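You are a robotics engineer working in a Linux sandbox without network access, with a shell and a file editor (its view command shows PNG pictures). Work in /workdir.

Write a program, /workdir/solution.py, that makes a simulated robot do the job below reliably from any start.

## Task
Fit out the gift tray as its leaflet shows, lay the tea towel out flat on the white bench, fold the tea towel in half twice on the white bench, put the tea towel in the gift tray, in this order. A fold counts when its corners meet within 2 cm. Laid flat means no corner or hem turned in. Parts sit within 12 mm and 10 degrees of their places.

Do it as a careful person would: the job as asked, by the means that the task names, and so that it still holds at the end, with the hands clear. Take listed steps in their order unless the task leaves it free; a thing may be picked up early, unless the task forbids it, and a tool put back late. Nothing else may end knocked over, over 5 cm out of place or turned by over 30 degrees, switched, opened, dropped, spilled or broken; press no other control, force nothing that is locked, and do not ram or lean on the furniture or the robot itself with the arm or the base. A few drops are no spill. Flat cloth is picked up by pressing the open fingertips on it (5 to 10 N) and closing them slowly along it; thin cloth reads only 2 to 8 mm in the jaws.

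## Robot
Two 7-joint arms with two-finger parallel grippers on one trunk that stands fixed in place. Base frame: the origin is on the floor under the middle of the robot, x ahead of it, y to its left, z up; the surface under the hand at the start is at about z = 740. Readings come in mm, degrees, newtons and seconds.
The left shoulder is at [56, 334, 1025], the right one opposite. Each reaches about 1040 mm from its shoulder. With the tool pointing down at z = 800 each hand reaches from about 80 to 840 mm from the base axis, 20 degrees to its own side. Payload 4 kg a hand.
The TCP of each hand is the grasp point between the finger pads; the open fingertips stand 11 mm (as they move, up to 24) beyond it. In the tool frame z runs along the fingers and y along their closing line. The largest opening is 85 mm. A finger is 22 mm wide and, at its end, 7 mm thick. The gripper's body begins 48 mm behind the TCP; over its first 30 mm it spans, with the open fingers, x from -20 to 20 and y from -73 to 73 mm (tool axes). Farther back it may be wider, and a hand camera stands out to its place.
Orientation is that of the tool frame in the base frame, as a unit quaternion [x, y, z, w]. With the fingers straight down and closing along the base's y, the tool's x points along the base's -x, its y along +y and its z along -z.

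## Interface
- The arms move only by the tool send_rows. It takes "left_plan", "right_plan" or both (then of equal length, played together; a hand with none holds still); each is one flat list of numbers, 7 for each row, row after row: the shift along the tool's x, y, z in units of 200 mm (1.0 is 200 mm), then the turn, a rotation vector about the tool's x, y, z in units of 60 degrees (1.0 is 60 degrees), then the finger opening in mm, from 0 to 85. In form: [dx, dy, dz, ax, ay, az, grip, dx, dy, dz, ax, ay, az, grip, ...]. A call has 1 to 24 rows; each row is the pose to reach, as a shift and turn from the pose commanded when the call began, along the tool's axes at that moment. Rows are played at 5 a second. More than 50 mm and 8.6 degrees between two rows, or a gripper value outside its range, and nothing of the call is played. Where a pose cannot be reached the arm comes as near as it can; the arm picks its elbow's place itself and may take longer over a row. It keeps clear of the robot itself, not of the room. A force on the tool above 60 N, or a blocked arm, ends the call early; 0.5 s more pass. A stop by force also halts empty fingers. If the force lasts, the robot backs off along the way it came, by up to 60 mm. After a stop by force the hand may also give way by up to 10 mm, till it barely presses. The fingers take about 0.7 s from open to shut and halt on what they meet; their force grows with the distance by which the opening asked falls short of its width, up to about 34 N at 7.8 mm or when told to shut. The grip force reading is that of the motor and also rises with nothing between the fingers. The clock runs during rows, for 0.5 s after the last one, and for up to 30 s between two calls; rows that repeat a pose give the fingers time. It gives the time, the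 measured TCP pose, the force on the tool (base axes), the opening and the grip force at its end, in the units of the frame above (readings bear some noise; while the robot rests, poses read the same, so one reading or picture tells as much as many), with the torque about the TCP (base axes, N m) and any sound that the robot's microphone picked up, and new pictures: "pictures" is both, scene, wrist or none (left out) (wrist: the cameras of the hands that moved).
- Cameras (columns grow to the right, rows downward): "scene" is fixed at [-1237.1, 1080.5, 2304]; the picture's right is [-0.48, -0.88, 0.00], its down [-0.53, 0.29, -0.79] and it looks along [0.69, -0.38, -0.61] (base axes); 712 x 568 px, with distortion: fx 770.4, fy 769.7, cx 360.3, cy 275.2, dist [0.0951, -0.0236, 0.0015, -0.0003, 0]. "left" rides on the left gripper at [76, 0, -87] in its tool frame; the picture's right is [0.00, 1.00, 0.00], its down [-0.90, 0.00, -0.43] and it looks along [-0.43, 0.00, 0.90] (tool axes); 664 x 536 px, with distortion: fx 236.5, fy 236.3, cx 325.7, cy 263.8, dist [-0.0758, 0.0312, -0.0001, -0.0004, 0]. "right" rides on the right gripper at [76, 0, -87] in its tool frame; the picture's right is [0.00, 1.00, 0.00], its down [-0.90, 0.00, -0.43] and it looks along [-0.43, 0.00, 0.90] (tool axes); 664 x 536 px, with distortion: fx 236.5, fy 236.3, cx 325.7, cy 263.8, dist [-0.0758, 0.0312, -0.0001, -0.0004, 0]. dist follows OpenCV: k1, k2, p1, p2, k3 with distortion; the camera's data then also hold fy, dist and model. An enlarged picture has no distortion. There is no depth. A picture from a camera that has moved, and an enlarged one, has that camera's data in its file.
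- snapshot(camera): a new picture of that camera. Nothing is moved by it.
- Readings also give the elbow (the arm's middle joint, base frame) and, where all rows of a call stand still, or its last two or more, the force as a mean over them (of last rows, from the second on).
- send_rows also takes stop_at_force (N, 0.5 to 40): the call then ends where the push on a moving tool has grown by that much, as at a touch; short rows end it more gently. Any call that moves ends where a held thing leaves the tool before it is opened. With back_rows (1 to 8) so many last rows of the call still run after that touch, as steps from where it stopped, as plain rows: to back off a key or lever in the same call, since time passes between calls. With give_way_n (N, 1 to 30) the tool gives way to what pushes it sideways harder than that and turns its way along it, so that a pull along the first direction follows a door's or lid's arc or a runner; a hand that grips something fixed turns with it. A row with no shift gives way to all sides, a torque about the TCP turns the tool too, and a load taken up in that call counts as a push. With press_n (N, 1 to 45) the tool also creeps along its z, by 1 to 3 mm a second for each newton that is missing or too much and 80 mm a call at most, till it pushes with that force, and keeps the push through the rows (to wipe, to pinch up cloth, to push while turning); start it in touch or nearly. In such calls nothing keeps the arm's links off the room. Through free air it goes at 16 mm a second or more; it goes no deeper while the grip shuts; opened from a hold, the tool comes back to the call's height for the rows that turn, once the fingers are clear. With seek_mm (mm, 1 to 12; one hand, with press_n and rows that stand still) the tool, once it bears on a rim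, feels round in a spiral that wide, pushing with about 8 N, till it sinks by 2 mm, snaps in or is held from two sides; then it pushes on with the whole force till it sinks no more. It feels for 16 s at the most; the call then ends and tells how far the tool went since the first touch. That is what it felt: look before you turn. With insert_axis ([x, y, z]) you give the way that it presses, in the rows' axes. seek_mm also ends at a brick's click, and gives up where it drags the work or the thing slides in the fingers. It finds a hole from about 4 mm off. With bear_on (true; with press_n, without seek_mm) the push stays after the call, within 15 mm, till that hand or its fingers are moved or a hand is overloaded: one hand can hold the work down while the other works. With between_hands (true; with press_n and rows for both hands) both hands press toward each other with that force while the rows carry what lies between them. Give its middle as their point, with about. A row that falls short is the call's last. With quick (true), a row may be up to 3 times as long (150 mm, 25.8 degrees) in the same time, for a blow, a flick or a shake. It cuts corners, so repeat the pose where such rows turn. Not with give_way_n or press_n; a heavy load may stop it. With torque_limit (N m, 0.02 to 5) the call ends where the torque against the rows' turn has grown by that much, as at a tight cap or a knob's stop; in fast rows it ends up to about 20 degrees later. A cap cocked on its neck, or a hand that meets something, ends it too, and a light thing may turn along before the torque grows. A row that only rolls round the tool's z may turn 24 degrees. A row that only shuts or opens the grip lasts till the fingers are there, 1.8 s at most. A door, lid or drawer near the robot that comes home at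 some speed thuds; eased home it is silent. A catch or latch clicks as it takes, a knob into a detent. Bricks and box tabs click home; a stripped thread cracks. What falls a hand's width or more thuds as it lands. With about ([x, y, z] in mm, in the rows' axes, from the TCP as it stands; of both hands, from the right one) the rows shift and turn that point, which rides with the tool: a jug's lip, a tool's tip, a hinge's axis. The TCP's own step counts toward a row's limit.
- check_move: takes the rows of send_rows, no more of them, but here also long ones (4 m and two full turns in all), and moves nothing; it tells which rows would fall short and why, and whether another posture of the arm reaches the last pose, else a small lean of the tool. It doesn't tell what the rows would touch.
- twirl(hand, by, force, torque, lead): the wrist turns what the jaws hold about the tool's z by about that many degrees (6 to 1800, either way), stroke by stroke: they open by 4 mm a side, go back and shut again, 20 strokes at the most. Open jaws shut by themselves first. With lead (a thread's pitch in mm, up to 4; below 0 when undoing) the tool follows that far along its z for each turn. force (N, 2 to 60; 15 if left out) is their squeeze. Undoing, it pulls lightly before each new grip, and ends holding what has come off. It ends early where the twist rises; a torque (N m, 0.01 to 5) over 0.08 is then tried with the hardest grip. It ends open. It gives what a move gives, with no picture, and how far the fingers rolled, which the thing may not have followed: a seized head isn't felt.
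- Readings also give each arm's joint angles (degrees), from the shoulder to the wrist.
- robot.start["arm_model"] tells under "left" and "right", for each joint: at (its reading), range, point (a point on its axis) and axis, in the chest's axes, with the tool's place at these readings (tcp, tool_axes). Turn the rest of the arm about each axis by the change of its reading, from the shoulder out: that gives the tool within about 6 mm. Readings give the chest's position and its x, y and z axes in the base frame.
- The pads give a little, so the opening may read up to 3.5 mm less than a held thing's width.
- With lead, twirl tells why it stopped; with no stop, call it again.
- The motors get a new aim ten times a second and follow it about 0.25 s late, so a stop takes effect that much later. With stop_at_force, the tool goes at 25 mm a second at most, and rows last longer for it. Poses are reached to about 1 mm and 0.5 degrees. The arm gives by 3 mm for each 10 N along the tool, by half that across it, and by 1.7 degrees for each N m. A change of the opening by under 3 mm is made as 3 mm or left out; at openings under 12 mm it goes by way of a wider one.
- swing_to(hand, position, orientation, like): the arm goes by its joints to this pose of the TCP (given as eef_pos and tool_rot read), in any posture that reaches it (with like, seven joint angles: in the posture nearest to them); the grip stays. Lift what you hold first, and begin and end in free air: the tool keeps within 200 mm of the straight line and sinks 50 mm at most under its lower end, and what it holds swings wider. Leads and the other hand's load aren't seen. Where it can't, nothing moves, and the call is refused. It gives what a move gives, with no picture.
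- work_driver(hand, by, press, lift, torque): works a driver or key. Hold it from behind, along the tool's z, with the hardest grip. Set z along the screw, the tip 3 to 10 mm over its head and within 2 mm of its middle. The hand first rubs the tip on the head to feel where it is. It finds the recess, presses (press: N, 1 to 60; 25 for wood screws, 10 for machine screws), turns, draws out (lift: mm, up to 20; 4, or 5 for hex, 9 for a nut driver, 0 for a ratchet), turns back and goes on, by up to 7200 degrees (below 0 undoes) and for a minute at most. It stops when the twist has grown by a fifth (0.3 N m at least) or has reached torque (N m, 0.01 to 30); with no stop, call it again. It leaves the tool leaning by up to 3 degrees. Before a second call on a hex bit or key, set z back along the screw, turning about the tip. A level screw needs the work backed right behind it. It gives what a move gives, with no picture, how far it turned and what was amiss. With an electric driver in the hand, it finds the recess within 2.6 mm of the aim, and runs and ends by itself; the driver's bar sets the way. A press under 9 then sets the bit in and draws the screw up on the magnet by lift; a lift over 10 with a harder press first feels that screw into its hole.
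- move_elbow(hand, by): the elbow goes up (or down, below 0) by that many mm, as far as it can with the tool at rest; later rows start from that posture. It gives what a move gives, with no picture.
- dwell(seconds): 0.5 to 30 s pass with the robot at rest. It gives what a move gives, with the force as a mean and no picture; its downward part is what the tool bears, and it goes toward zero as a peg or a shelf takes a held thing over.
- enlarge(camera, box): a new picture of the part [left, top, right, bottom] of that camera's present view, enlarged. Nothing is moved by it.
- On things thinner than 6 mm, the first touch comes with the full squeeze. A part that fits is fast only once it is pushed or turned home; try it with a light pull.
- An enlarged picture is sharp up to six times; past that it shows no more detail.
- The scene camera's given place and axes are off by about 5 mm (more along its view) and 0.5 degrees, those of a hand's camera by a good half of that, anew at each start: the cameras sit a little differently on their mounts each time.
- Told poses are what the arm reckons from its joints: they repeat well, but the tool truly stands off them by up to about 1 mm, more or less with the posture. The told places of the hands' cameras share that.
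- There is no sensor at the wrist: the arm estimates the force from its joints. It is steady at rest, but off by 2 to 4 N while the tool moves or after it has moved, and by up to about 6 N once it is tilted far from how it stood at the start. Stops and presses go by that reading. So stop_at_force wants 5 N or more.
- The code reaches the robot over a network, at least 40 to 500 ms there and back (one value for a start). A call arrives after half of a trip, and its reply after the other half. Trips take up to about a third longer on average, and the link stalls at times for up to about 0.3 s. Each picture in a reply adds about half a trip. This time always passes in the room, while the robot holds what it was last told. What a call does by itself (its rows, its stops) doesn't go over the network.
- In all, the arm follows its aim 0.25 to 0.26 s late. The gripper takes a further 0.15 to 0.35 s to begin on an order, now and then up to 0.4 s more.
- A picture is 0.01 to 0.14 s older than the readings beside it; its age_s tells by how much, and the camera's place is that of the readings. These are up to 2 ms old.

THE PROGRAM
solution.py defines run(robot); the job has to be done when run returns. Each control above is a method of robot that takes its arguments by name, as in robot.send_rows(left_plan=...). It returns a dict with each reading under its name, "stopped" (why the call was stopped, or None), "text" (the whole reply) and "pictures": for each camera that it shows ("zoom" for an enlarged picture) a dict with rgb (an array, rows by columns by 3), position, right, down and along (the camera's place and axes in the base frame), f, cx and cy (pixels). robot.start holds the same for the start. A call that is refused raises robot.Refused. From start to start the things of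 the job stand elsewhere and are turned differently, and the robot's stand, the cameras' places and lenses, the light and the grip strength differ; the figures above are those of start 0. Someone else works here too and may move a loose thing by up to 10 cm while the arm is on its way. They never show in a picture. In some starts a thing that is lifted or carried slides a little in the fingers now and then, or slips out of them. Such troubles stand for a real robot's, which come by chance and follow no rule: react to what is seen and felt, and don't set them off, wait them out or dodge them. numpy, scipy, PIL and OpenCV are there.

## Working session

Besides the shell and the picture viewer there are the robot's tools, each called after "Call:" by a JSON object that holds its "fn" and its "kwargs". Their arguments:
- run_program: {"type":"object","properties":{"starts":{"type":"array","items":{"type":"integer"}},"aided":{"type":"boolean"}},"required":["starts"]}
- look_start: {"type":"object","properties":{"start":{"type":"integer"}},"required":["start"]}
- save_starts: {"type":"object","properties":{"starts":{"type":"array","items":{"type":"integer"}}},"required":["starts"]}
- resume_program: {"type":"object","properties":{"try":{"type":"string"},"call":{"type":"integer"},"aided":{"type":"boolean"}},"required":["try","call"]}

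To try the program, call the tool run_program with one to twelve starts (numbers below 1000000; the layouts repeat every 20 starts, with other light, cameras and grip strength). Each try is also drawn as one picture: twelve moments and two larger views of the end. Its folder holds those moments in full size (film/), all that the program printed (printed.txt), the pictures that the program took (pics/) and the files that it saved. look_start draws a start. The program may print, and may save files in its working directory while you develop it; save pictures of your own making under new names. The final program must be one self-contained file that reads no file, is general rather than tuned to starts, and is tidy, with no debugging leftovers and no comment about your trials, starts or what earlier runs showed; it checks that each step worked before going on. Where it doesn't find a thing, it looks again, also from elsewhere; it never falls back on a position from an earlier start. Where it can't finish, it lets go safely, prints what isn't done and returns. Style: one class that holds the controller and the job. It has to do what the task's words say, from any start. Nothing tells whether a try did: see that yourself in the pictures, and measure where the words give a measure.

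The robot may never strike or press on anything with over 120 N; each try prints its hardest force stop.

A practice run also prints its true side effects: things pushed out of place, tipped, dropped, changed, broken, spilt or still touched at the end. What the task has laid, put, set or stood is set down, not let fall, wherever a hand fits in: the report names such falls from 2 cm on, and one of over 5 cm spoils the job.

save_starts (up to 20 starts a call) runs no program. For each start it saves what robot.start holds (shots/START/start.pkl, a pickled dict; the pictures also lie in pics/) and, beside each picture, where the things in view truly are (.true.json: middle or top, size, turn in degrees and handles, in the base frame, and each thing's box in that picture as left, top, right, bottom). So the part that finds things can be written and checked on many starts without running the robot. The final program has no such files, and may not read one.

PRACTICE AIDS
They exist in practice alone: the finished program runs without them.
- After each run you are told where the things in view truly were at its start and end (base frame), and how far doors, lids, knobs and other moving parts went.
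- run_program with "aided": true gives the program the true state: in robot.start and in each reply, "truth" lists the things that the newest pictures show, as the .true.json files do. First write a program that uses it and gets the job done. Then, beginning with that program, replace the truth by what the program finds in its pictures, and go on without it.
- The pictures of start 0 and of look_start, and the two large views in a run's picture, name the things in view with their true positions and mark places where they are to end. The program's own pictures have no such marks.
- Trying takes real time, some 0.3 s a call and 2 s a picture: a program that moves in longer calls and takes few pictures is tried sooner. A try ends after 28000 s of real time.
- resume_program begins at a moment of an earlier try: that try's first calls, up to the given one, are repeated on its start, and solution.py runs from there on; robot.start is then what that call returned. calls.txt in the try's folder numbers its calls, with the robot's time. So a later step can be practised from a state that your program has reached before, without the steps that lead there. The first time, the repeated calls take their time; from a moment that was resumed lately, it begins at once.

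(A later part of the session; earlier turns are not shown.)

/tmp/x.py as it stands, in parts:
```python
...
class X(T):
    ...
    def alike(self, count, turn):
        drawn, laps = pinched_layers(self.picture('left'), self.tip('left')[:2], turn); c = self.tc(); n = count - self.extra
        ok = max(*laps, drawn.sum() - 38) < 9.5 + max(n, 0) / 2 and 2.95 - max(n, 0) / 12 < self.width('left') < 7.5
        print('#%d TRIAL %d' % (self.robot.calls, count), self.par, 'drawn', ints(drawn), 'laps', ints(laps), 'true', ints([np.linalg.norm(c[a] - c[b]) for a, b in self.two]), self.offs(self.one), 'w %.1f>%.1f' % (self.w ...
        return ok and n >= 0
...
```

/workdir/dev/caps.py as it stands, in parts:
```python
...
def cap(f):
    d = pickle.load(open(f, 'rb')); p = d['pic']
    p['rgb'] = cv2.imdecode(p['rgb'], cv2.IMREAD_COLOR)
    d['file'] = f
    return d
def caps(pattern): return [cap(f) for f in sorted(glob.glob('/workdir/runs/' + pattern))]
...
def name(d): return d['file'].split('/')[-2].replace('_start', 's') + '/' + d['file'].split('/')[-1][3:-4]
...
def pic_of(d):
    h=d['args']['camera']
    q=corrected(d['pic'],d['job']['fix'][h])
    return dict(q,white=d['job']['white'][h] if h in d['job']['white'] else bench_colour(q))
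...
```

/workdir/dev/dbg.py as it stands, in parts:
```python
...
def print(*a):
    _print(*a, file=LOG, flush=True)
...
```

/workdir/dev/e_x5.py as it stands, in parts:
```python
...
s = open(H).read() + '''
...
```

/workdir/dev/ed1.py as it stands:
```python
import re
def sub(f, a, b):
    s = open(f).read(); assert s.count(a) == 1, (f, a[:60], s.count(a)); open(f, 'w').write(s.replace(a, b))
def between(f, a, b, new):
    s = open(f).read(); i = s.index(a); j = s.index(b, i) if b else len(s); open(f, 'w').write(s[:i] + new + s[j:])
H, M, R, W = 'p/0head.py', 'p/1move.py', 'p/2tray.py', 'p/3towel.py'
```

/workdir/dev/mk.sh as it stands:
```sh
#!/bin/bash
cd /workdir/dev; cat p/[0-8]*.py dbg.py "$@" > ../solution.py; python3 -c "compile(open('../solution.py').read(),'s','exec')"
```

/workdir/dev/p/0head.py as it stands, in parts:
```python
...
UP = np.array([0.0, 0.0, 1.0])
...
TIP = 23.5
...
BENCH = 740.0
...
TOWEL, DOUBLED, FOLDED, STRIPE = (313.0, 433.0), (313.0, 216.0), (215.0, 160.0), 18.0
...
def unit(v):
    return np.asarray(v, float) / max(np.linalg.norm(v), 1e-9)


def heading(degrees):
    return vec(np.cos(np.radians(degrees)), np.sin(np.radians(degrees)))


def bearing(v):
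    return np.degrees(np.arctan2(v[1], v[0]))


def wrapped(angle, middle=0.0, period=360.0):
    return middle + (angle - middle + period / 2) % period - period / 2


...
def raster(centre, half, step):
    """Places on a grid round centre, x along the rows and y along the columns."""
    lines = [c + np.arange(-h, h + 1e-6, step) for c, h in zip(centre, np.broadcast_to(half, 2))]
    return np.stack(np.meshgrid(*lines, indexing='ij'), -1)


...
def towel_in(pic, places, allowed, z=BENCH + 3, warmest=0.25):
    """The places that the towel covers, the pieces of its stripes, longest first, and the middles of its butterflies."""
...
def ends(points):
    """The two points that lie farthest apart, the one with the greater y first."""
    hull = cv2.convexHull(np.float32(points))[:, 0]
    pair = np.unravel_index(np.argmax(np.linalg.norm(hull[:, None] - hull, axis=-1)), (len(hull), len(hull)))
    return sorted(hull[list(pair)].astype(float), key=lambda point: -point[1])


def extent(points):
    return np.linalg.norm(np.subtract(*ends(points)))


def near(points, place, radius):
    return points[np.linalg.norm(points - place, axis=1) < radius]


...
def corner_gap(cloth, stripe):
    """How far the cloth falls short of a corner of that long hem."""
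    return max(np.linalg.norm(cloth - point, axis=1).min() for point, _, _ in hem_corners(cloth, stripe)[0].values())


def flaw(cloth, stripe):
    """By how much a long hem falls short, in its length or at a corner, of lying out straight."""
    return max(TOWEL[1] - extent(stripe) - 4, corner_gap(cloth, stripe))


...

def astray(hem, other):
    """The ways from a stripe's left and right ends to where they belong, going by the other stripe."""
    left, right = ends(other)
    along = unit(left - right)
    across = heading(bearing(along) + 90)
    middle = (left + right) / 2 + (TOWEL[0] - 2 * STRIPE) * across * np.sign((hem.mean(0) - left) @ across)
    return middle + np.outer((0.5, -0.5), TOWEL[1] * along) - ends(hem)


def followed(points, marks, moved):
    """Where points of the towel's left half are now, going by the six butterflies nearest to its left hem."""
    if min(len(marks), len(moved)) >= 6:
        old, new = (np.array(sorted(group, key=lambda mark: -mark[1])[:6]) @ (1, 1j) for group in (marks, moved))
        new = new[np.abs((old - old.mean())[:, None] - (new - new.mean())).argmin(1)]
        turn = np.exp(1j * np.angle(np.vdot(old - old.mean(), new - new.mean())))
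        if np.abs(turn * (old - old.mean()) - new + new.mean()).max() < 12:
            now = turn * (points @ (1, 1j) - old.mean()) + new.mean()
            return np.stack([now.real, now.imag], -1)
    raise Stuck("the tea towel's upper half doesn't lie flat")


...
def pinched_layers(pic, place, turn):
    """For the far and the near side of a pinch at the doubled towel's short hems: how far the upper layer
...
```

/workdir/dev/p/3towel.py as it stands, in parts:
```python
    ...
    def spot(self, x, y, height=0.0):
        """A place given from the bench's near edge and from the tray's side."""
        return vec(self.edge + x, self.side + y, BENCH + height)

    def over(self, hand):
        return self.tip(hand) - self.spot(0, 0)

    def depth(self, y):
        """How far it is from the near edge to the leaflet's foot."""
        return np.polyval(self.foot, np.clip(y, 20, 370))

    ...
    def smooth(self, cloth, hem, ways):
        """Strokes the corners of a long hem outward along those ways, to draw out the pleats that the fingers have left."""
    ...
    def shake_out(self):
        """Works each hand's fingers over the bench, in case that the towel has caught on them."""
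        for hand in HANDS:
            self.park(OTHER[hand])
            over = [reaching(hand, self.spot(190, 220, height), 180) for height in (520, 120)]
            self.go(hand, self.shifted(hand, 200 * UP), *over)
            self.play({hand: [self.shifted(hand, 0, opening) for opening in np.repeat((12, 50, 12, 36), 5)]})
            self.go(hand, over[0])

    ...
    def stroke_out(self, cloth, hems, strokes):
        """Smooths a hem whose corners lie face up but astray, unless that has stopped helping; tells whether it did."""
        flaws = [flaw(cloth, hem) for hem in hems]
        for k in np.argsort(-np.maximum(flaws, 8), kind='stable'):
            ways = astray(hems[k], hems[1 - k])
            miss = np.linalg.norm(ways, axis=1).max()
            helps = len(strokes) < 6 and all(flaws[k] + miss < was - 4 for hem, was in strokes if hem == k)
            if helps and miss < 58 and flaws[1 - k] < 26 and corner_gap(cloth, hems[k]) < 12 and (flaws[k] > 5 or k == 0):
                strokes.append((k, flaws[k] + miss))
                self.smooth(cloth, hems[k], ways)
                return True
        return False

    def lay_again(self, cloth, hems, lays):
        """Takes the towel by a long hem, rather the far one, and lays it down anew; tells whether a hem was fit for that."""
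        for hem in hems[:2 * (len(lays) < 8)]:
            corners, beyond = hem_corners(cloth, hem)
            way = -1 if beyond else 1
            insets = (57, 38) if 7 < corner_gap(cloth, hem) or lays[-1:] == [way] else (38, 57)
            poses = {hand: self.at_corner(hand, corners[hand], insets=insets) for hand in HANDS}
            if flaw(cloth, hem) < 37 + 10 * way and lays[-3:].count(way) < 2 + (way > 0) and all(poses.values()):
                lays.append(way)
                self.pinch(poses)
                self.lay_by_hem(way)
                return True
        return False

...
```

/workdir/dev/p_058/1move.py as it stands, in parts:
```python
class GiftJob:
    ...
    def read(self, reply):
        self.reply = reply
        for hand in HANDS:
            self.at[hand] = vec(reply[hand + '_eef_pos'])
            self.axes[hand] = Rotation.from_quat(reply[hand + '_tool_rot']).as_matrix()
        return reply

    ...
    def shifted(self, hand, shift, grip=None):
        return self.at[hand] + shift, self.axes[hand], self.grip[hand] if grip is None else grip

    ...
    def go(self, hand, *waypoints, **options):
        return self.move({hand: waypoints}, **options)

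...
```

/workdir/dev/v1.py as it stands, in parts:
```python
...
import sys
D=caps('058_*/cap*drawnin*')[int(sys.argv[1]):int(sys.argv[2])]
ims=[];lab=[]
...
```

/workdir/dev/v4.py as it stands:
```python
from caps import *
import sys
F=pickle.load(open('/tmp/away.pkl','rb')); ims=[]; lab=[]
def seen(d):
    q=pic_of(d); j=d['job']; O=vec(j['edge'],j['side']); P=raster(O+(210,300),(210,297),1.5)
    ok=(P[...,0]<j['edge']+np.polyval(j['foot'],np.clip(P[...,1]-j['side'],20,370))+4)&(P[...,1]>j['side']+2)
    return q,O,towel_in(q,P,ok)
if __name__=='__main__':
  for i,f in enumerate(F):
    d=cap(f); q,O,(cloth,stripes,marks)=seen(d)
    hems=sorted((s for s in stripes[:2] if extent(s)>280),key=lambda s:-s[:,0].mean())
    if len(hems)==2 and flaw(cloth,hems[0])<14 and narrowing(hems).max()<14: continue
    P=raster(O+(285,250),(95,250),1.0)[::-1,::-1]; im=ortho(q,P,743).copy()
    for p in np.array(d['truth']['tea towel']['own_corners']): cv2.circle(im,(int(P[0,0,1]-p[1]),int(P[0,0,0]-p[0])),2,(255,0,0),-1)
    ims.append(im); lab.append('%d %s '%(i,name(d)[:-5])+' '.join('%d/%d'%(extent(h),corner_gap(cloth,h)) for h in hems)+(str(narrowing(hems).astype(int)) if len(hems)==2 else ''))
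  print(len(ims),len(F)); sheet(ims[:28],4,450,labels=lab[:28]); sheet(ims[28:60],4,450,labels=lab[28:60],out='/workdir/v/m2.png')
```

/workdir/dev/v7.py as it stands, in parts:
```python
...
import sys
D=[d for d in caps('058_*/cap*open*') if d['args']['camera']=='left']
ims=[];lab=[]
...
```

```bash
cd /workdir/dev; sed -i "s/'OK' \* ok/'OK' * int(ok)/" g8.py; cat fbase.py g8.py > /tmp/x.py; ./mk.sh /tmp/x.py; python3 t74.py 2>&1 | cut -c1-420; cat /tmp/log.txt | cut -c1-150 | tail -32
```

```text
STUCK once more
380 -130 340 left 421 1 (('unfurl:1292', 'l'), (24, -34, [399, 357, 1083])) (('shake_out:1286', 'l'), (34, 18, [367, 226, 1203])) (('shake_out:1288', 'l'), (34, 18, [367, 226, 1203])) (('travel:655', 'l'), (37, 5, [363, 302, 1248])) (('travel:655', 'r'), (15, -21, [405, -192, 1091])) {} UP {}
STUCK once more
380 20 370 left 453 1 (('unfurl:1292', 'l'), (21, -46, [398, 432, 1083])) (('shake_out:1286', 'l'), (39, -8, [367, 374, 1203])) (('shake_out:1288', 'l'), (39, -8, [367, 374, 1203])) (('travel:655', 'l'), (36, -8, [366, 374, 1282])) {} UP {'fold_once:1394': 85, 'fold_once:1396': 99, 'put_away:1483': 81, 'put_away:1484': 85}
STUCK once more
430 -130 330 left 426 1 (('unfurl:1292', 'l'), (17, -40, [432, 367, 1119])) (('shake_out:1286', 'l'), (19, 16, [417, 226, 1203])) (('shake_out:1288', 'l'), (19, 16, [417, 226, 1203])) (('travel:655', 'l'), (25, 0, [401, 331, 1234])) {} UP {}
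STUCK once more
430 -30 340 left 449 1 (('unfurl:1292', 'l'), (16, -50, [437, 409, 1142])) (('shake_out:1286', 'l'), (24, 0, [417, 325, 1203])) (('shake_out:1288', 'l'), (24, 0, [417, 325, 1203])) (('travel:655', 'l'), (22, -4, [409, 360, 1262])) {} UP {}
STUCK once more
480 -80 400 left 428 1 (('shake_out:1286', 'l'), (27, 37, [568, -60, 1055])) {} UP {}
STUCK once more
480 20 345 left 453 1 (('smooth:1279', 'r'), (26, -45, [598, 212, 842])) {} UP {'put_away:1483': 69, 'put_away:1484': 74}
STUCK once more
380 -130 400 left 421 1 (('unfurl:1292', 'l'), (24, -34, [399, 357, 1083])) (('shake_out:1286', 'l'), (34, 18, [367, 226, 1203])) (('shake_out:1288', 'l'), (34, 18, [367, 226, 1203])) (('travel:655', 'l'), (37, 5, [363, 302, 1248])) (('travel:655', 'r'), (15, -21, [405, -192, 1091])) {} UP {'fold_once:1394': 93}
STUCK once more
480 -130 400 left 426 1 (('shake_out:1286', 'l'), (60, 40, [568, -110, 1055])) (('travel:655', 'l'), (15, -5, [430, 365, 1218])) {} UP {}
STUCK once more
480 -130 340 left 426 1 (('shake_out:1286', 'l'), (60, 40, [568, -110, 1055])) (('travel:655', 'l'), (15, -5, [430, 365, 1218])) {} UP {}
STUCK once more
480 -80 400 left 428 1 (('shake_out:1286', 'l'), (27, 37, [568, -60, 1055])) {} UP {}
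STUCK once more
430 20 318 left 452 1 (('unfurl:1292', 'l'), (15, -52, [437, 427, 1142])) (('shake_out:1286', 'l'), (23, -7, [417, 374, 1203])) (('shake_out:1288', 'l'), (23, -7, [417, 374, 1203])) (('travel:655', 'l'), (20, -12, [408, 408, 1259])) {} UP {'put_away:1483': 85, 'put_away:1484': 89}
STUCK once more
380 20 340 left 414 1 (('unfurl:1292', 'l'), (21, -46, [398, 432, 1083])) (('shake_out:1286', 'l'), (39, -8, [367, 374, 1203])) (('shake_out:1288', 'l'), (39, -8, [367, 374, 1203])) (('travel:655', 'l'), (36, -8, [366, 374, 1282])) {} UP {'bring_in_reach:1380': 83, 'fold_once:1394': 99, 'put_away:1483': 79, 'put_away:1484': 85}
```

```bash
cd /workdir/dev; cat > v8.py <<'E'
from v4 import *
import itertools
G={}; src=''.join(open('/workdir/dev/p/%s.py'%n).read() for n in ('0head','1move','2tray','3towel')); exec(src,G)
class J(G['GiftJob']):
    def __init__(s,j): s.__dict__.update(j); s.act=''
    def stroke(s,poses,drags,force=5): s.act='STROKE '+' '.join('%s%s+%s'%(h[0],None if p is None else (p[0][:2]-s.spot(0,0)[:2]).astype(int),drags[h].astype(int)) for h,p in poses.items())
    def pinch(s,poses): s.act='PINCH '+' '.join('%s%s'%(h[0],(p[0][:2]-s.spot(0,0)[:2]).astype(int)) for h,p in poses.items())
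    def lay_by_hem(s,way): s.act+=' LAY %d'%way
for i,f in enumerate(F):
    if i<39: continue
    d=cap(f); q,O,(cloth,stripes,marks)=seen(d); j=J(d['job'])
    hems=sorted((s for s in stripes[:2] if extent(s)>280),key=lambda s:-s[:,0].mean())
    laid = len(hems) == 2 and abs(bearing(np.subtract(*ends(max(hems, key=extent)))) - 90) < 10
    if not (laid and j.stroke_out(cloth,hems,[])): j.lay_again(cloth,hems,[1])
    print(i,name(d)[:-5],['%d/%d'%(extent(h),corner_gap(cloth,h)) for h in hems],'depth %d board %d'%(j.depth(430),j.board),j.act)
for d in caps('058_*/cap*drawnin*')[:6]:
    q=pic_of(d); j=d['job']; at=j['at']['left']+TIP*j['axes']['left'][:,2]; print(pinched_layers(q,at[:2],wrapped(bearing(j['axes']['left'][:,1]),0,180)).tolist())
for d in [d for d in caps('058_*/cap*open*') if d['args']['camera']=='left']:
    q=pic_of(d); j=d['job']; at=j['at']['left']+TIP*j['axes']['left'][:,2]
    cloth=towel_in(q,raster(at[:2]+(-40,160),(90,150),1.5),True,BENCH+6)[0]; print(int(np.percentile(cloth[:,1],99)-at[1]),end=' ')
E
python3 v8.py
```

```text
39 058s100/041 ['423/1', '426/4'] depth 374 board 486 STROKE l[309 455]+[ 9 17] r[324  55]+[ 1 -1]
40 058s100/105 ['417/2', '427/5'] depth 374 board 486 STROKE l[316 429]+[17 17] r[319  36]+[ 1 -1]
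41 058s100/140 ['432/1', '418/2'] depth 374 board 486 STROKE l[ 48 456]+[-1 13] r[46 61]+[-6 -7]
42 058s101/053 ['405/16', '424/3'] depth 421 board 484 PINCH l[330 408] r[312 111] LAY 1
43 058s101/058 ['420/11', '421/2'] depth 421 board 484 STROKE l[307 457]+[12 11] r[318  71]+[ 1 -7]
44 058s101/066 ['417/11', '418/6'] depth 421 board 484 STROKE l[320 442]+[ 1 11] r[313  49]+[ 16 -10]
45 058s101/068 ['423/13', '429/1'] depth 421 board 484 PINCH l[303 406] r[313  94] LAY 1
46 058s101/070 ['407/9', '426/2'] depth 421 board 484 STROKE l[332 443]+[ 1 17] r[310  60]+[  8 -15]
47 058s101/079 ['386/8', '423/5'] depth 421 board 484 STROKE l[305 438]+[23 23] r[318  75]+[ 11 -30]
48 058s101/089 ['410/0', '414/6'] depth 421 board 484 STROKE l[318 448]+[18 21] r[328  74]+[ 1 -7]
49 058s102/040 ['360/8', '423/4'] depth 372 board 466 PINCH l[ 45 412] r[49 64] LAY -1
50 058s102/042 ['403/10', '412/2'] depth 372 board 466 STROKE l[311 418]+[15 35] r[315  61]+[22 -1]
51 058s102/058 ['393/11', '415/7'] depth 370 board 466 STROKE l[323 417]+[16 30] r[316  59]+[ 15 -15]
52 058s102/060 ['398/2', '415/5'] depth 370 board 466 STROKE l[314 427]+[ 1 19] r[306  74]+[ 29 -22]
53 058s102/083 ['411/14', '373/8'] depth 370 board 466 STROKE l[ 45 402]+[-19  34] r[41 52]+[ -1 -30]
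54 058s102/084 ['408/4', '427/7'] depth 370 board 466 STROKE l[300 430]+[24 25] r[316  56]+[ 1 -1]
55 058s103/055 ['351/6', '394/2'] depth 425 board 474 
56 058s103/068 ['421/1', '420/2'] depth 423 board 474 STROKE l[ 48 433]+[-1 20] r[49 49]+[-11  -1]
57 058s103/104 ['410/0', '421/2'] depth 421 board 474 STROKE l[295 419]+[44 20] r[317  32]+[ 1 -8]
58 058s105/047 ['426/1', '424/0'] depth 455 board 475 STROKE l[316 438]+[ 6 14] r[323  35]+[ 1 -1]
59 058s105/071 ['419/2', '423/2'] depth 457 board 475 STROKE l[307 430]+[18 17] r[323  34]+[ 1 -1]
60 058s105/129 ['429/1', '426/1'] depth 457 board 475 STROKE l[318 459]+[1 1] r[317  54]+[ 1 -1]
61 058s108/067 ['421/1', '424/3'] depth 345 board 470 STROKE l[313 454]+[1 1] r[310  56]+[  1 -21]
62 058s108/112 ['411/5', '411/1'] depth 344 board 470 STROKE l[ 53 437]+[-36   1] r[54 49]+[ -9 -40]
63 058s108/113 ['407/3', '418/1'] depth 344 board 470 STROKE l[269 429]+[42 27] r[323  61]+[ 1 -6]
64 058s108/122 ['405/1', '421/0'] depth 345 board 470 STROKE l[312 424]+[ 1 35] r[286  57]+[49 -1]
65 058s109/041 ['427/4', '418/1'] depth 395 board 468 STROKE l[ 37 438]+[-1 13] r[46 43]+[-1 -7]
66 058s109/110 ['385/12', '418/0'] depth 397 board 468 PINCH l[322 369] r[314  97] LAY 1
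67 058s109/112 ['426/1', '421/0'] depth 397 board 468 STROKE l[321 439]+[ 6 16] r[316  36]+[14 -1]
68 058s109/138 ['412/1', '421/1'] depth 395 board 468 STROKE l[317 425]+[ 9 23] r[324  36]+[ 1 -1]
69 058s111/048 ['427/2', '417/5'] depth 411 board 496 STROKE l[ 44 442]+[-1 36] r[48 49]+[-23  -1]
70 058s113/044 ['372/17', '418/2'] depth 396 board 468 PINCH l[ 36 425] r[40 82] LAY -1
71 058s113/057 ['403/1', '424/1'] depth 396 board 468 STROKE l[312 427]+[ 6 10] r[322  48]+[  1 -25]
72 058s113/091 ['409/3', '358/2'] depth 394 board 468 STROKE l[ 63 378]+[-42  32] r[58 55]+[ -1 -44]
73 058s113/092 ['413/4', '427/0'] depth 394 board 468 STROKE l[299 425]+[33 22] r[323  35]+[ 1 -1]
74 058s115/050 ['409/4', '432/9'] depth 350 board 487 STROKE l[290 431]+[14 30] r[308  45]+[ 1 -1]
75 058s115/052 ['418/3', '424/12'] depth 350 board 487 STROKE l[296 453]+[ 6 21] r[294  58]+[12 -1]
76 058s115/055 ['417/3', '427/9'] depth 350 board 487 STROKE l[297 453]+[ 8 22] r[296  59]+[12 -1]
77 058s115/072 ['417/2', '423/5'] depth 350 board 487 STROKE l[300 458]+[11  1] r[300  65]+[  8 -25]
78 058s116/047 ['426/1', '424/4'] depth 331 board 488 STROKE l[292 454]+[10  1] r[297  52]+[  1 -13]
79 058s116/088 ['422/3', '427/6'] depth 331 board 488 STROKE l[285 439]+[17 11] r[306  40]+[ 1 -1]
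80 058s116/090 ['416/2', '431/4'] depth 331 board 488 STROKE l[286 441]+[ 9 18] r[295  48]+[ 9 -1]
81 058s116/134 ['409/3', '423/4'] depth 339 board 488 STROKE l[294 429]+[10 15] r[290  43]+[  1 -13]
82 058s118/041 ['400/0', '424/3'] depth 387 board 476 STROKE l[313 429]+[ 6 16] r[317  52]+[  1 -22]
83 058s118/045 ['415/1', '415/3'] depth 387 board 476 STROKE l[298 434]+[24 24] r[321  43]+[ 1 -1]
84 058s118/047 ['416/4', '427/6'] depth 387 board 476 STROKE l[299 434]+[29 19] r[316  41]+[ 1 -1]
85 058s118/059 ['429/2', '424/2'] depth 386 board 476 STROKE l[308 441]+[19  6] r[317  35]+[ 1 -1]
86 058s118/117 ['420/2', '423/2'] depth 386 board 476 STROKE l[323 427]+[1 1] r[324  43]+[  1 -14]
[[31.5, 10.5], [4.0, 2.0]]
[[30.5, 16.5], [12.0, 1.0]]
[[27.5, 20.5], [12.0, 1.0]]
[[31.5, 27.5], [14.0, -1.0]]
[[22.5, 14.5], [5.0, 7.0]]
[[21.5, 26.5], [3.0, -1.0]]
137 128 145 139 136 143 137 141 141 143 202 131 186 148 
```

```bash
cd /workdir/dev; cat > /tmp/e.py <<'E'
from ed1 import *
between(H, "def astray(hem, other):", "def followed(", '''def astray(hem, other):
    """The ways from a stripe's left and right ends to where they belong, going by the middle part of the other stripe."""
    straight = near(other, other.mean(0), 130)
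    along = unit(np.linalg.svd(straight - straight.mean(0), full_matrices=False)[2][0])
    along, across = along * np.sign(along[1]), heading(bearing(along) + 90)
    middle = np.mean(ends(max(hem, other, key=extent)), axis=0) @ along * along
    middle += (straight.mean(0) @ across + (TOWEL[0] - 2 * STRIPE) * np.sign((hem.mean(0) - other.mean(0)) @ across)) * across
    return middle + np.outer((0.5, -0.5), TOWEL[1] * along) - ends(hem)


''')
between(W, "        flaws = [flaw(cloth, hem) for hem in hems]\n        for k in np.argsort(-np", "    def lay_again", '''        ways = [astray(*hems), astray(*hems[::-1])]
        misses = [np.linalg.norm(way, axis=1).max() for way in ways]
        faults = [miss + flaw(cloth, hem) for miss, hem in zip(misses, hems)]
        for k in np.argsort(faults)[::-1]:
            helps = len(strokes) < 6 and all(faults[k] < was - 4 for hem, was in strokes if hem == k)
            if helps and faults[k] > 14 and max(misses) < 58 and faults[1 - k] < 60 and corner_gap(cloth, hems[k]) < 12:
                strokes.append((k, faults[k]))
                self.smooth(cloth, hems[k], ways[k])
                return True
            if faults[k] > 35:
                break
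        return False

''')
sub(W, """self.spot(190, 220, height), 180) for height in (520, 120)]
            self.go(hand, self.shifted(hand, 200 * UP), *over)""", """self.spot(240, 220, height), 180) for height in (430, 120)]
            self.go(hand, self.shifted(hand, UP * max(0, 430 - self.over(hand)[2])), *over)""")
E
PYTHONPATH=. python3 /tmp/e.py; python3 v8.py | cut -c1-130 | head -48 | sed 's/depth.*board [0-9]*//'; cat fbase.py g8.py > /tmp/x.py; ./mk.sh /tmp/x.py; python3 t74.py 2>&1 | cut -c1-250 | head -6
```

```text
39 058s100/041 ['423/1', '426/4']  STROKE l[309 455]+[ 9 17] r[324  55]+[ 1 -1]
40 058s100/105 ['417/2', '427/5']  STROKE l[316 429]+[14 20] r[319  36]+[ 1 -1]
41 058s100/140 ['432/1', '418/2']  STROKE l[ 48 456]+[-6 11] r[46 61]+[-7 -8]
42 058s101/053 ['405/16', '424/3']  PINCH l[330 408] r[312 111] LAY 1
43 058s101/058 ['420/11', '421/2']  STROKE l[297 466]+[19  6] r[318  71]+[  1 -12]
44 058s101/066 ['417/11', '418/6']  STROKE l[320 442]+[1 6] r[313  49]+[ 10 -15]
45 058s101/068 ['423/13', '429/1']  STROKE l[ 52 447]+[-21   1] r[39 43]+[-1 -1]
46 058s101/070 ['407/9', '426/2']  STROKE l[332 443]+[ 1 18] r[310  60]+[  8 -14]
47 058s101/079 ['386/8', '423/5']  STROKE l[305 438]+[15 27] r[318  75]+[ 11 -25]
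48 058s101/089 ['410/0', '414/6']  STROKE l[318 448]+[23 19] r[327  74]+[ 6 -9]
49 058s102/040 ['360/8', '423/4']  PINCH l[ 45 412] r[49 64] LAY -1
50 058s102/042 ['403/10', '412/2']  STROKE l[315 418]+[19 29] r[316  62]+[16 -6]
51 058s102/058 ['393/11', '415/7']  STROKE l[323 417]+[17 28] r[316  59]+[ 13 -16]
52 058s102/060 ['398/2', '415/5']  STROKE l[319 438]+[ 1 16] r[307  74]+[ 24 -25]
53 058s102/083 ['411/14', '373/8']  STROKE l[ 43 401]+[-1 47] r[43 52]+[ -1 -18]
54 058s102/084 ['408/4', '427/7']  STROKE l[293 439]+[30 17] r[316  56]+[  1 -13]
55 058s103/055 ['351/6', '394/2']  
56 058s103/068 ['421/1', '420/2']  STROKE l[ 47 445]+[-1 15] r[49 49]+[-8 -1]
57 058s103/104 ['410/0', '421/2']  STROKE l[295 419]+[39 24] r[317  32]+[ 1 -1]
58 058s105/047 ['426/1', '424/0']  STROKE l[ 43 439]+[-1  1] r[47 39]+[ -8 -11]
59 058s105/071 ['419/2', '423/2']  STROKE l[307 430]+[17 17] r[323  34]+[ 1 -1]
60 058s105/129 ['429/1', '426/1']  PINCH l[318 414] r[314  98] LAY 1
61 058s108/067 ['421/1', '424/3']  STROKE l[313 454]+[1 1] r[309  56]+[  7 -19]
62 058s108/112 ['411/5', '411/1']  STROKE l[290 433]+[39 15] r[321  49]+[  9 -14]
63 058s108/113 ['407/3', '418/1']  STROKE l[286 440]+[43 25] r[323  61]+[ 1 -8]
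64 058s108/122 ['405/1', '421/0']  STROKE l[312 424]+[ 1 26] r[306  56]+[32 -6]
65 058s109/041 ['427/4', '418/1']  STROKE l[ 37 438]+[-1 14] r[46 43]+[-8 -6]
66 058s109/110 ['385/12', '418/0']  PINCH l[322 369] r[314  97] LAY 1
67 058s109/112 ['426/1', '421/0']  STROKE l[ 48 437]+[-1  9] r[57 40]+[-18  -7]
68 058s109/138 ['412/1', '421/1']  STROKE l[317 425]+[11 19] r[324  36]+[ 1 -7]
69 058s111/048 ['427/2', '417/5']  STROKE l[ 44 442]+[-1 28] r[48 49]+[-11  -1]
70 058s113/044 ['372/17', '418/2']  PINCH l[ 36 425] r[40 82] LAY -1
71 058s113/057 ['403/1', '424/1']  STROKE l[312 427]+[8 1] r[322  48]+[  1 -29]
72 058s113/091 ['409/3', '358/2']  PINCH l[336 405] r[328  89] LAY 1
73 058s113/092 ['413/4', '427/0']  STROKE l[299 425]+[36 18] r[323  35]+[ 1 -8]
74 058s115/050 ['409/4', '432/9']  STROKE l[290 431]+[14 27] r[308  45]+[ 1 -1]
75 058s115/052 ['418/3', '424/12']  STROKE l[296 453]+[11 13] r[295  58]+[ 1 -6]
76 058s115/055 ['417/3', '427/9']  STROKE l[296 453]+[11 15] r[298  59]+[ 1 -6]
77 058s115/072 ['417/2', '423/5']  STROKE l[299 458]+[14  1] r[302  65]+[  1 -30]
78 058s116/047 ['426/1', '424/4']  PINCH l[293 409] r[295  97] LAY 1
79 058s116/088 ['422/3', '427/6']  STROKE l[285 439]+[16 11] r[306  40]+[ 1 -1]
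80 058s116/090 ['416/2', '431/4']  STROKE l[286 441]+[10 15] r[297  48]+[ 1 -7]
81 058s116/134 ['409/3', '423/4']  STROKE l[295 429]+[ 1 19] r[290  43]+[ 6 -9]
82 058s118/041 ['400/0', '424/3']  STROKE l[313 429]+[ 6 13] r[317  52]+[  1 -24]
83 058s118/045 ['415/1', '415/3']  STROKE l[298 434]+[28 16] r[321  43]+[ 1 -8]
84 058s118/047 ['416/4', '427/6']  STROKE l[299 434]+[31 16] r[316  41]+[ 1 -6]
85 058s118/059 ['429/2', '424/2']  STROKE l[ 49 445]+[-9  1] r[38 44]+[ -1 -16]
86 058s118/117 ['420/2', '423/2']  STROKE l[323 427]+[1 9] r[324  43]+[ 1 -9]
STUCK once more
380 -130 340 left 419 1 (('unfurl:1293', 'l'), (24, -34, [399, 357, 1083])) (('shake_out:1287', 'l'), (98, 47, [468, -110, 1193])) {} UP {}
STUCK once more
380 20 370 left 452 1 (('unfurl:1293', 'l'), (21, -46, [398, 432, 1083])) {} UP {'fold_once:1397': 85, 'fold_once:1399': 99, 'put_away:1486': 81, 'put_away:1487': 85}
STUCK once more
430 -130 330 left 424 1 (('unfurl:1293', 'l'), (17, -40, [432, 367, 1119])) (('shake_out:1287', 'l'), (124, 43, [518, -110, 1193])) {} UP {}
```

```bash
cd /workdir; ls; wc -l solution.py dev/p/*.py dev/fbase.py dev/g8.py; cat dev/g8.py; cat dev/fbase.py
```

```text
dev
pics
runs
shots
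solution.py
start0
v
  1728 solution.py
   552 dev/p/0head.py
   129 dev/p/1move.py
   245 dev/p/2tray.py
   631 dev/p/3towel.py
     9 dev/p/9run.py
    45 dev/fbase.py
    48 dev/g8.py
  3387 total
LIMIT = 3300
trace('fetch', 'shake_out', 'tug')
class X(T):
    def offs(self, order, n=2):
        c = self.tc(); return ' '.join(ints(c[a, :n] - c[b, :n]) for a, b in order)
    def worst(self, order=None):
        c = self.tc(); return max(np.linalg.norm(c[a] - c[b]) for a, b in order or self.one + self.two)
    def stack(self):
        c = self.tc(); return 'worst %d stack %s z %s top %d' % (self.worst(), ints(c[self.layers[1:], :2] - c[self.layers[0], :2]), ints(c[self.layers, 2]), self.true('tea towel')['top_z'] - 740)
    def spread(self):
        hems, marks = super().spread(); corners = np.array([ends(hem) for hem in hems]); c = self.tc()
        k = [[np.argmin(np.linalg.norm(c[:, :2] + self.spot(0, 0)[:2] - p, axis=1)) for p in row] for row in corners]
        self.one = [(k[0][1], k[0][0]), (k[1][1], k[1][0])]; self.two = [(k[1][0], k[0][0]), (k[1][1], k[0][1])]
        self.layers = [k[0][0], k[0][1], k[1][1], k[1][0]]
        print('FLAT t%d foot' % self.robot.t, self.foot * (100, 1), self.true('tea towel')['lies_open'])
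        return hems, marks
    def doubled(self):
        try: return super().doubled()
        finally: print('FOLD1 t%d' % self.robot.t, 'true', self.offs(self.one))
    def pinches(self):
        self.extra = 4 * int(self.rng.integers(3) > 0)
        for k in range(self.extra + 8):
            self.par = (int(self.rng.choice((32, 40, 40, 48))), int(self.rng.choice((14, 20, 26))), int(self.rng.choice((11, 18))))
            if k: self.robot.tag = 'reset'; self.robot.snapshot(camera='left'); print('      reset', self.offs(self.one), ints([np.linalg.norm(self.tc()[a] - self.tc()[b]) for a, b in self.two]))
            yield self.par
    def alike(self, count, turn):
        drawn, laps = pinched_layers(self.picture('left'), self.tip('left')[:2], turn); c = self.tc(); n = count - self.extra
        ok = max(*laps, drawn.sum() - 38) < 9.5 + max(n, 0) / 2 and 2.95 - max(n, 0) / 12 < self.width('left') < 7.5
        print('#%d TRIAL %d' % (self.robot.calls, count), self.par, 'drawn', ints(drawn), 'laps', ints(laps), 'true', ints([np.linalg.norm(c[a] - c[b]) for a, b in self.two]), self.offs(self.one), 'w %.1f>%.1f' % (self.w['left'], self.width('left')), 'OK' * int(ok))
        return ok and n >= 0
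    def fold_again(self):
        try: super().fold_again()
        finally: print('FOLD2 #%d t%d' % (self.robot.calls, self.robot.t), self.stack())
    def look_in_tray(self):
        try:
            cloth, stripes = super().look_in_tray(); seen = 'excess ' + ints(oblong(cloth)[1] - FOLDED)
            seen += ' lack ' + ints(quarter(cloth, stripes)[2]); return cloth, stripes
        except Stuck as e: seen = 'REFUSED'; raise
        finally: print('STOWED #%d t%d' % (self.robot.calls, self.robot.t), self.stack(), seen)
    def fold_and_stow(self):
        super().fold_and_stow(); print('DONE t%d' % self.robot.t)
        if time.time() - T0 < LIMIT - 900: self.done = 3; raise Stuck('once more')
def run(robot):
    j = X(robot); j.rng = np.random.default_rng(int(j.at['left'][0] * 10 + j.at['right'][1] * 1000) % 100000)
    try: j.work()
    except SystemExit: pass
    except Exception:
        import traceback; print(traceback.format_exc()[-1500:])
T0, LIMIT = time.time(), 2700
def pairs(c): return [int(np.linalg.norm(c[i] - c[j])) for i, j in ((0, 1), (3, 2), (0, 3), (1, 2), (0, 2), (1, 3))]
def ints(a): return str(np.round(np.array(a, float)).astype(int).tolist()).replace(' ', '')
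class T(Dbg):
    fails = 0
    def note(self, e):
        print('#%d t%d !! %s' % (self.robot.calls, self.robot.t, e)); self.fails += 1
        if self.fails > 14: raise SystemExit
    def tc(self): return np.array(self.true('tea towel')['own_corners']) - self.spot(0, 0)
    def joints(self, h): return h[0] + ints(self.reply[h + '_joint angles'])
    def look(self, hand='left', leaflet=False):
        cloth, stripes, marks = super().look(hand, leaflet); m, s, a, g = oblong(cloth); t = self.true('tea towel'); c = self.tc()
        print('#%d t%d look%s' % (self.robot.calls, self.robot.t, hand[0]), ints(s), 'a%.0f' % a, ['%d/%d' % (extent(p), flaw(cloth, p)) for p in sorted(stripes[:2], key=lambda p: -p[:, 0].mean()) if extent(p) > 100],
              'n' + ints(narrowing(stripes[:2])) if len(stripes) > 1 and extent(stripes[1]) > 280 else '', 'm%d' % len(marks), '|', t['lies_open'], ints(c), ints(pairs(c)))
        return cloth, stripes, marks
    def press(self, poses, force):
        super().press(poses, force); self.z = {h: self.over(h)[2] for h in poses}
    def play(self, paths, **o):
        r = super().play(paths, **o)
        if o.get("press_n", 0) > 6: self.w = {h: self.width(h) for h in HANDS}
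        return r
    def nip(self, hands, force=8):
        r = super().nip(hands, force)
        print('#%d   pinch' % self.robot.calls, *['%s %s y%d l%d z%.0f w%.1f>%.1f' % (h[0], ints(self.over(h)[:2]), self.yaw.get(h, 0) % 360, np.degrees(np.arccos(min(1, -self.axes[h][2, 2]))), getattr(self, 'z', {}).get(h, 0), self.w[h], self.width(h)) for h in hands])
        return r
    def swing(self, hand, at, axes, like=None):
        r = super().swing(hand, at, axes, like)
        if not r or like is not None and np.abs(np.subtract(like, self.reply[hand + '_joint angles'])).max() > 35: print('      swing', r, self.joints(hand))
        return r
    def lowest_point(self, holder):
        p = super().lowest_point(holder)
        c = self.tc() + self.spot(0, 0); low = c[np.argmin(c[:, 2])]
        print('#%d t%d  low' % (self.robot.calls, self.robot.t), holder[0], 'z%d' % self.tip(holder)[2], 'err', None if p is None else ints(p - low), ints(low - self.tip(holder)))
        return p
    def take_lowest(self, holder, height):
        r = super().take_lowest(holder, height)
        print('#%d   grab L%d' % (self.robot.calls, r), 'w%.1f' % self.width(OTHER[holder])); return r
    def stretch(self, b):
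        a = self.apart(); r = super().stretch(b); print('      stretch %d -> %d' % (a, r)); return r
    def lay_by_hem(self, way):
        print('      LAY', way); super().lay_by_hem(way)
    def stroke(self, poses, drags, force=5):
        print('      STROKE', sys._getframe(1).f_code.co_name, *[h[0] + ints(p[0][:2] - self.spot(0, 0)[:2]) + '+' + ints(drags[h]) for h, p in poses.items() if p]); super().stroke(poses, drags, force)
    def make_room(self):
        print('      MAKE ROOM', self.foot * (100, 1)); super().make_room()
```

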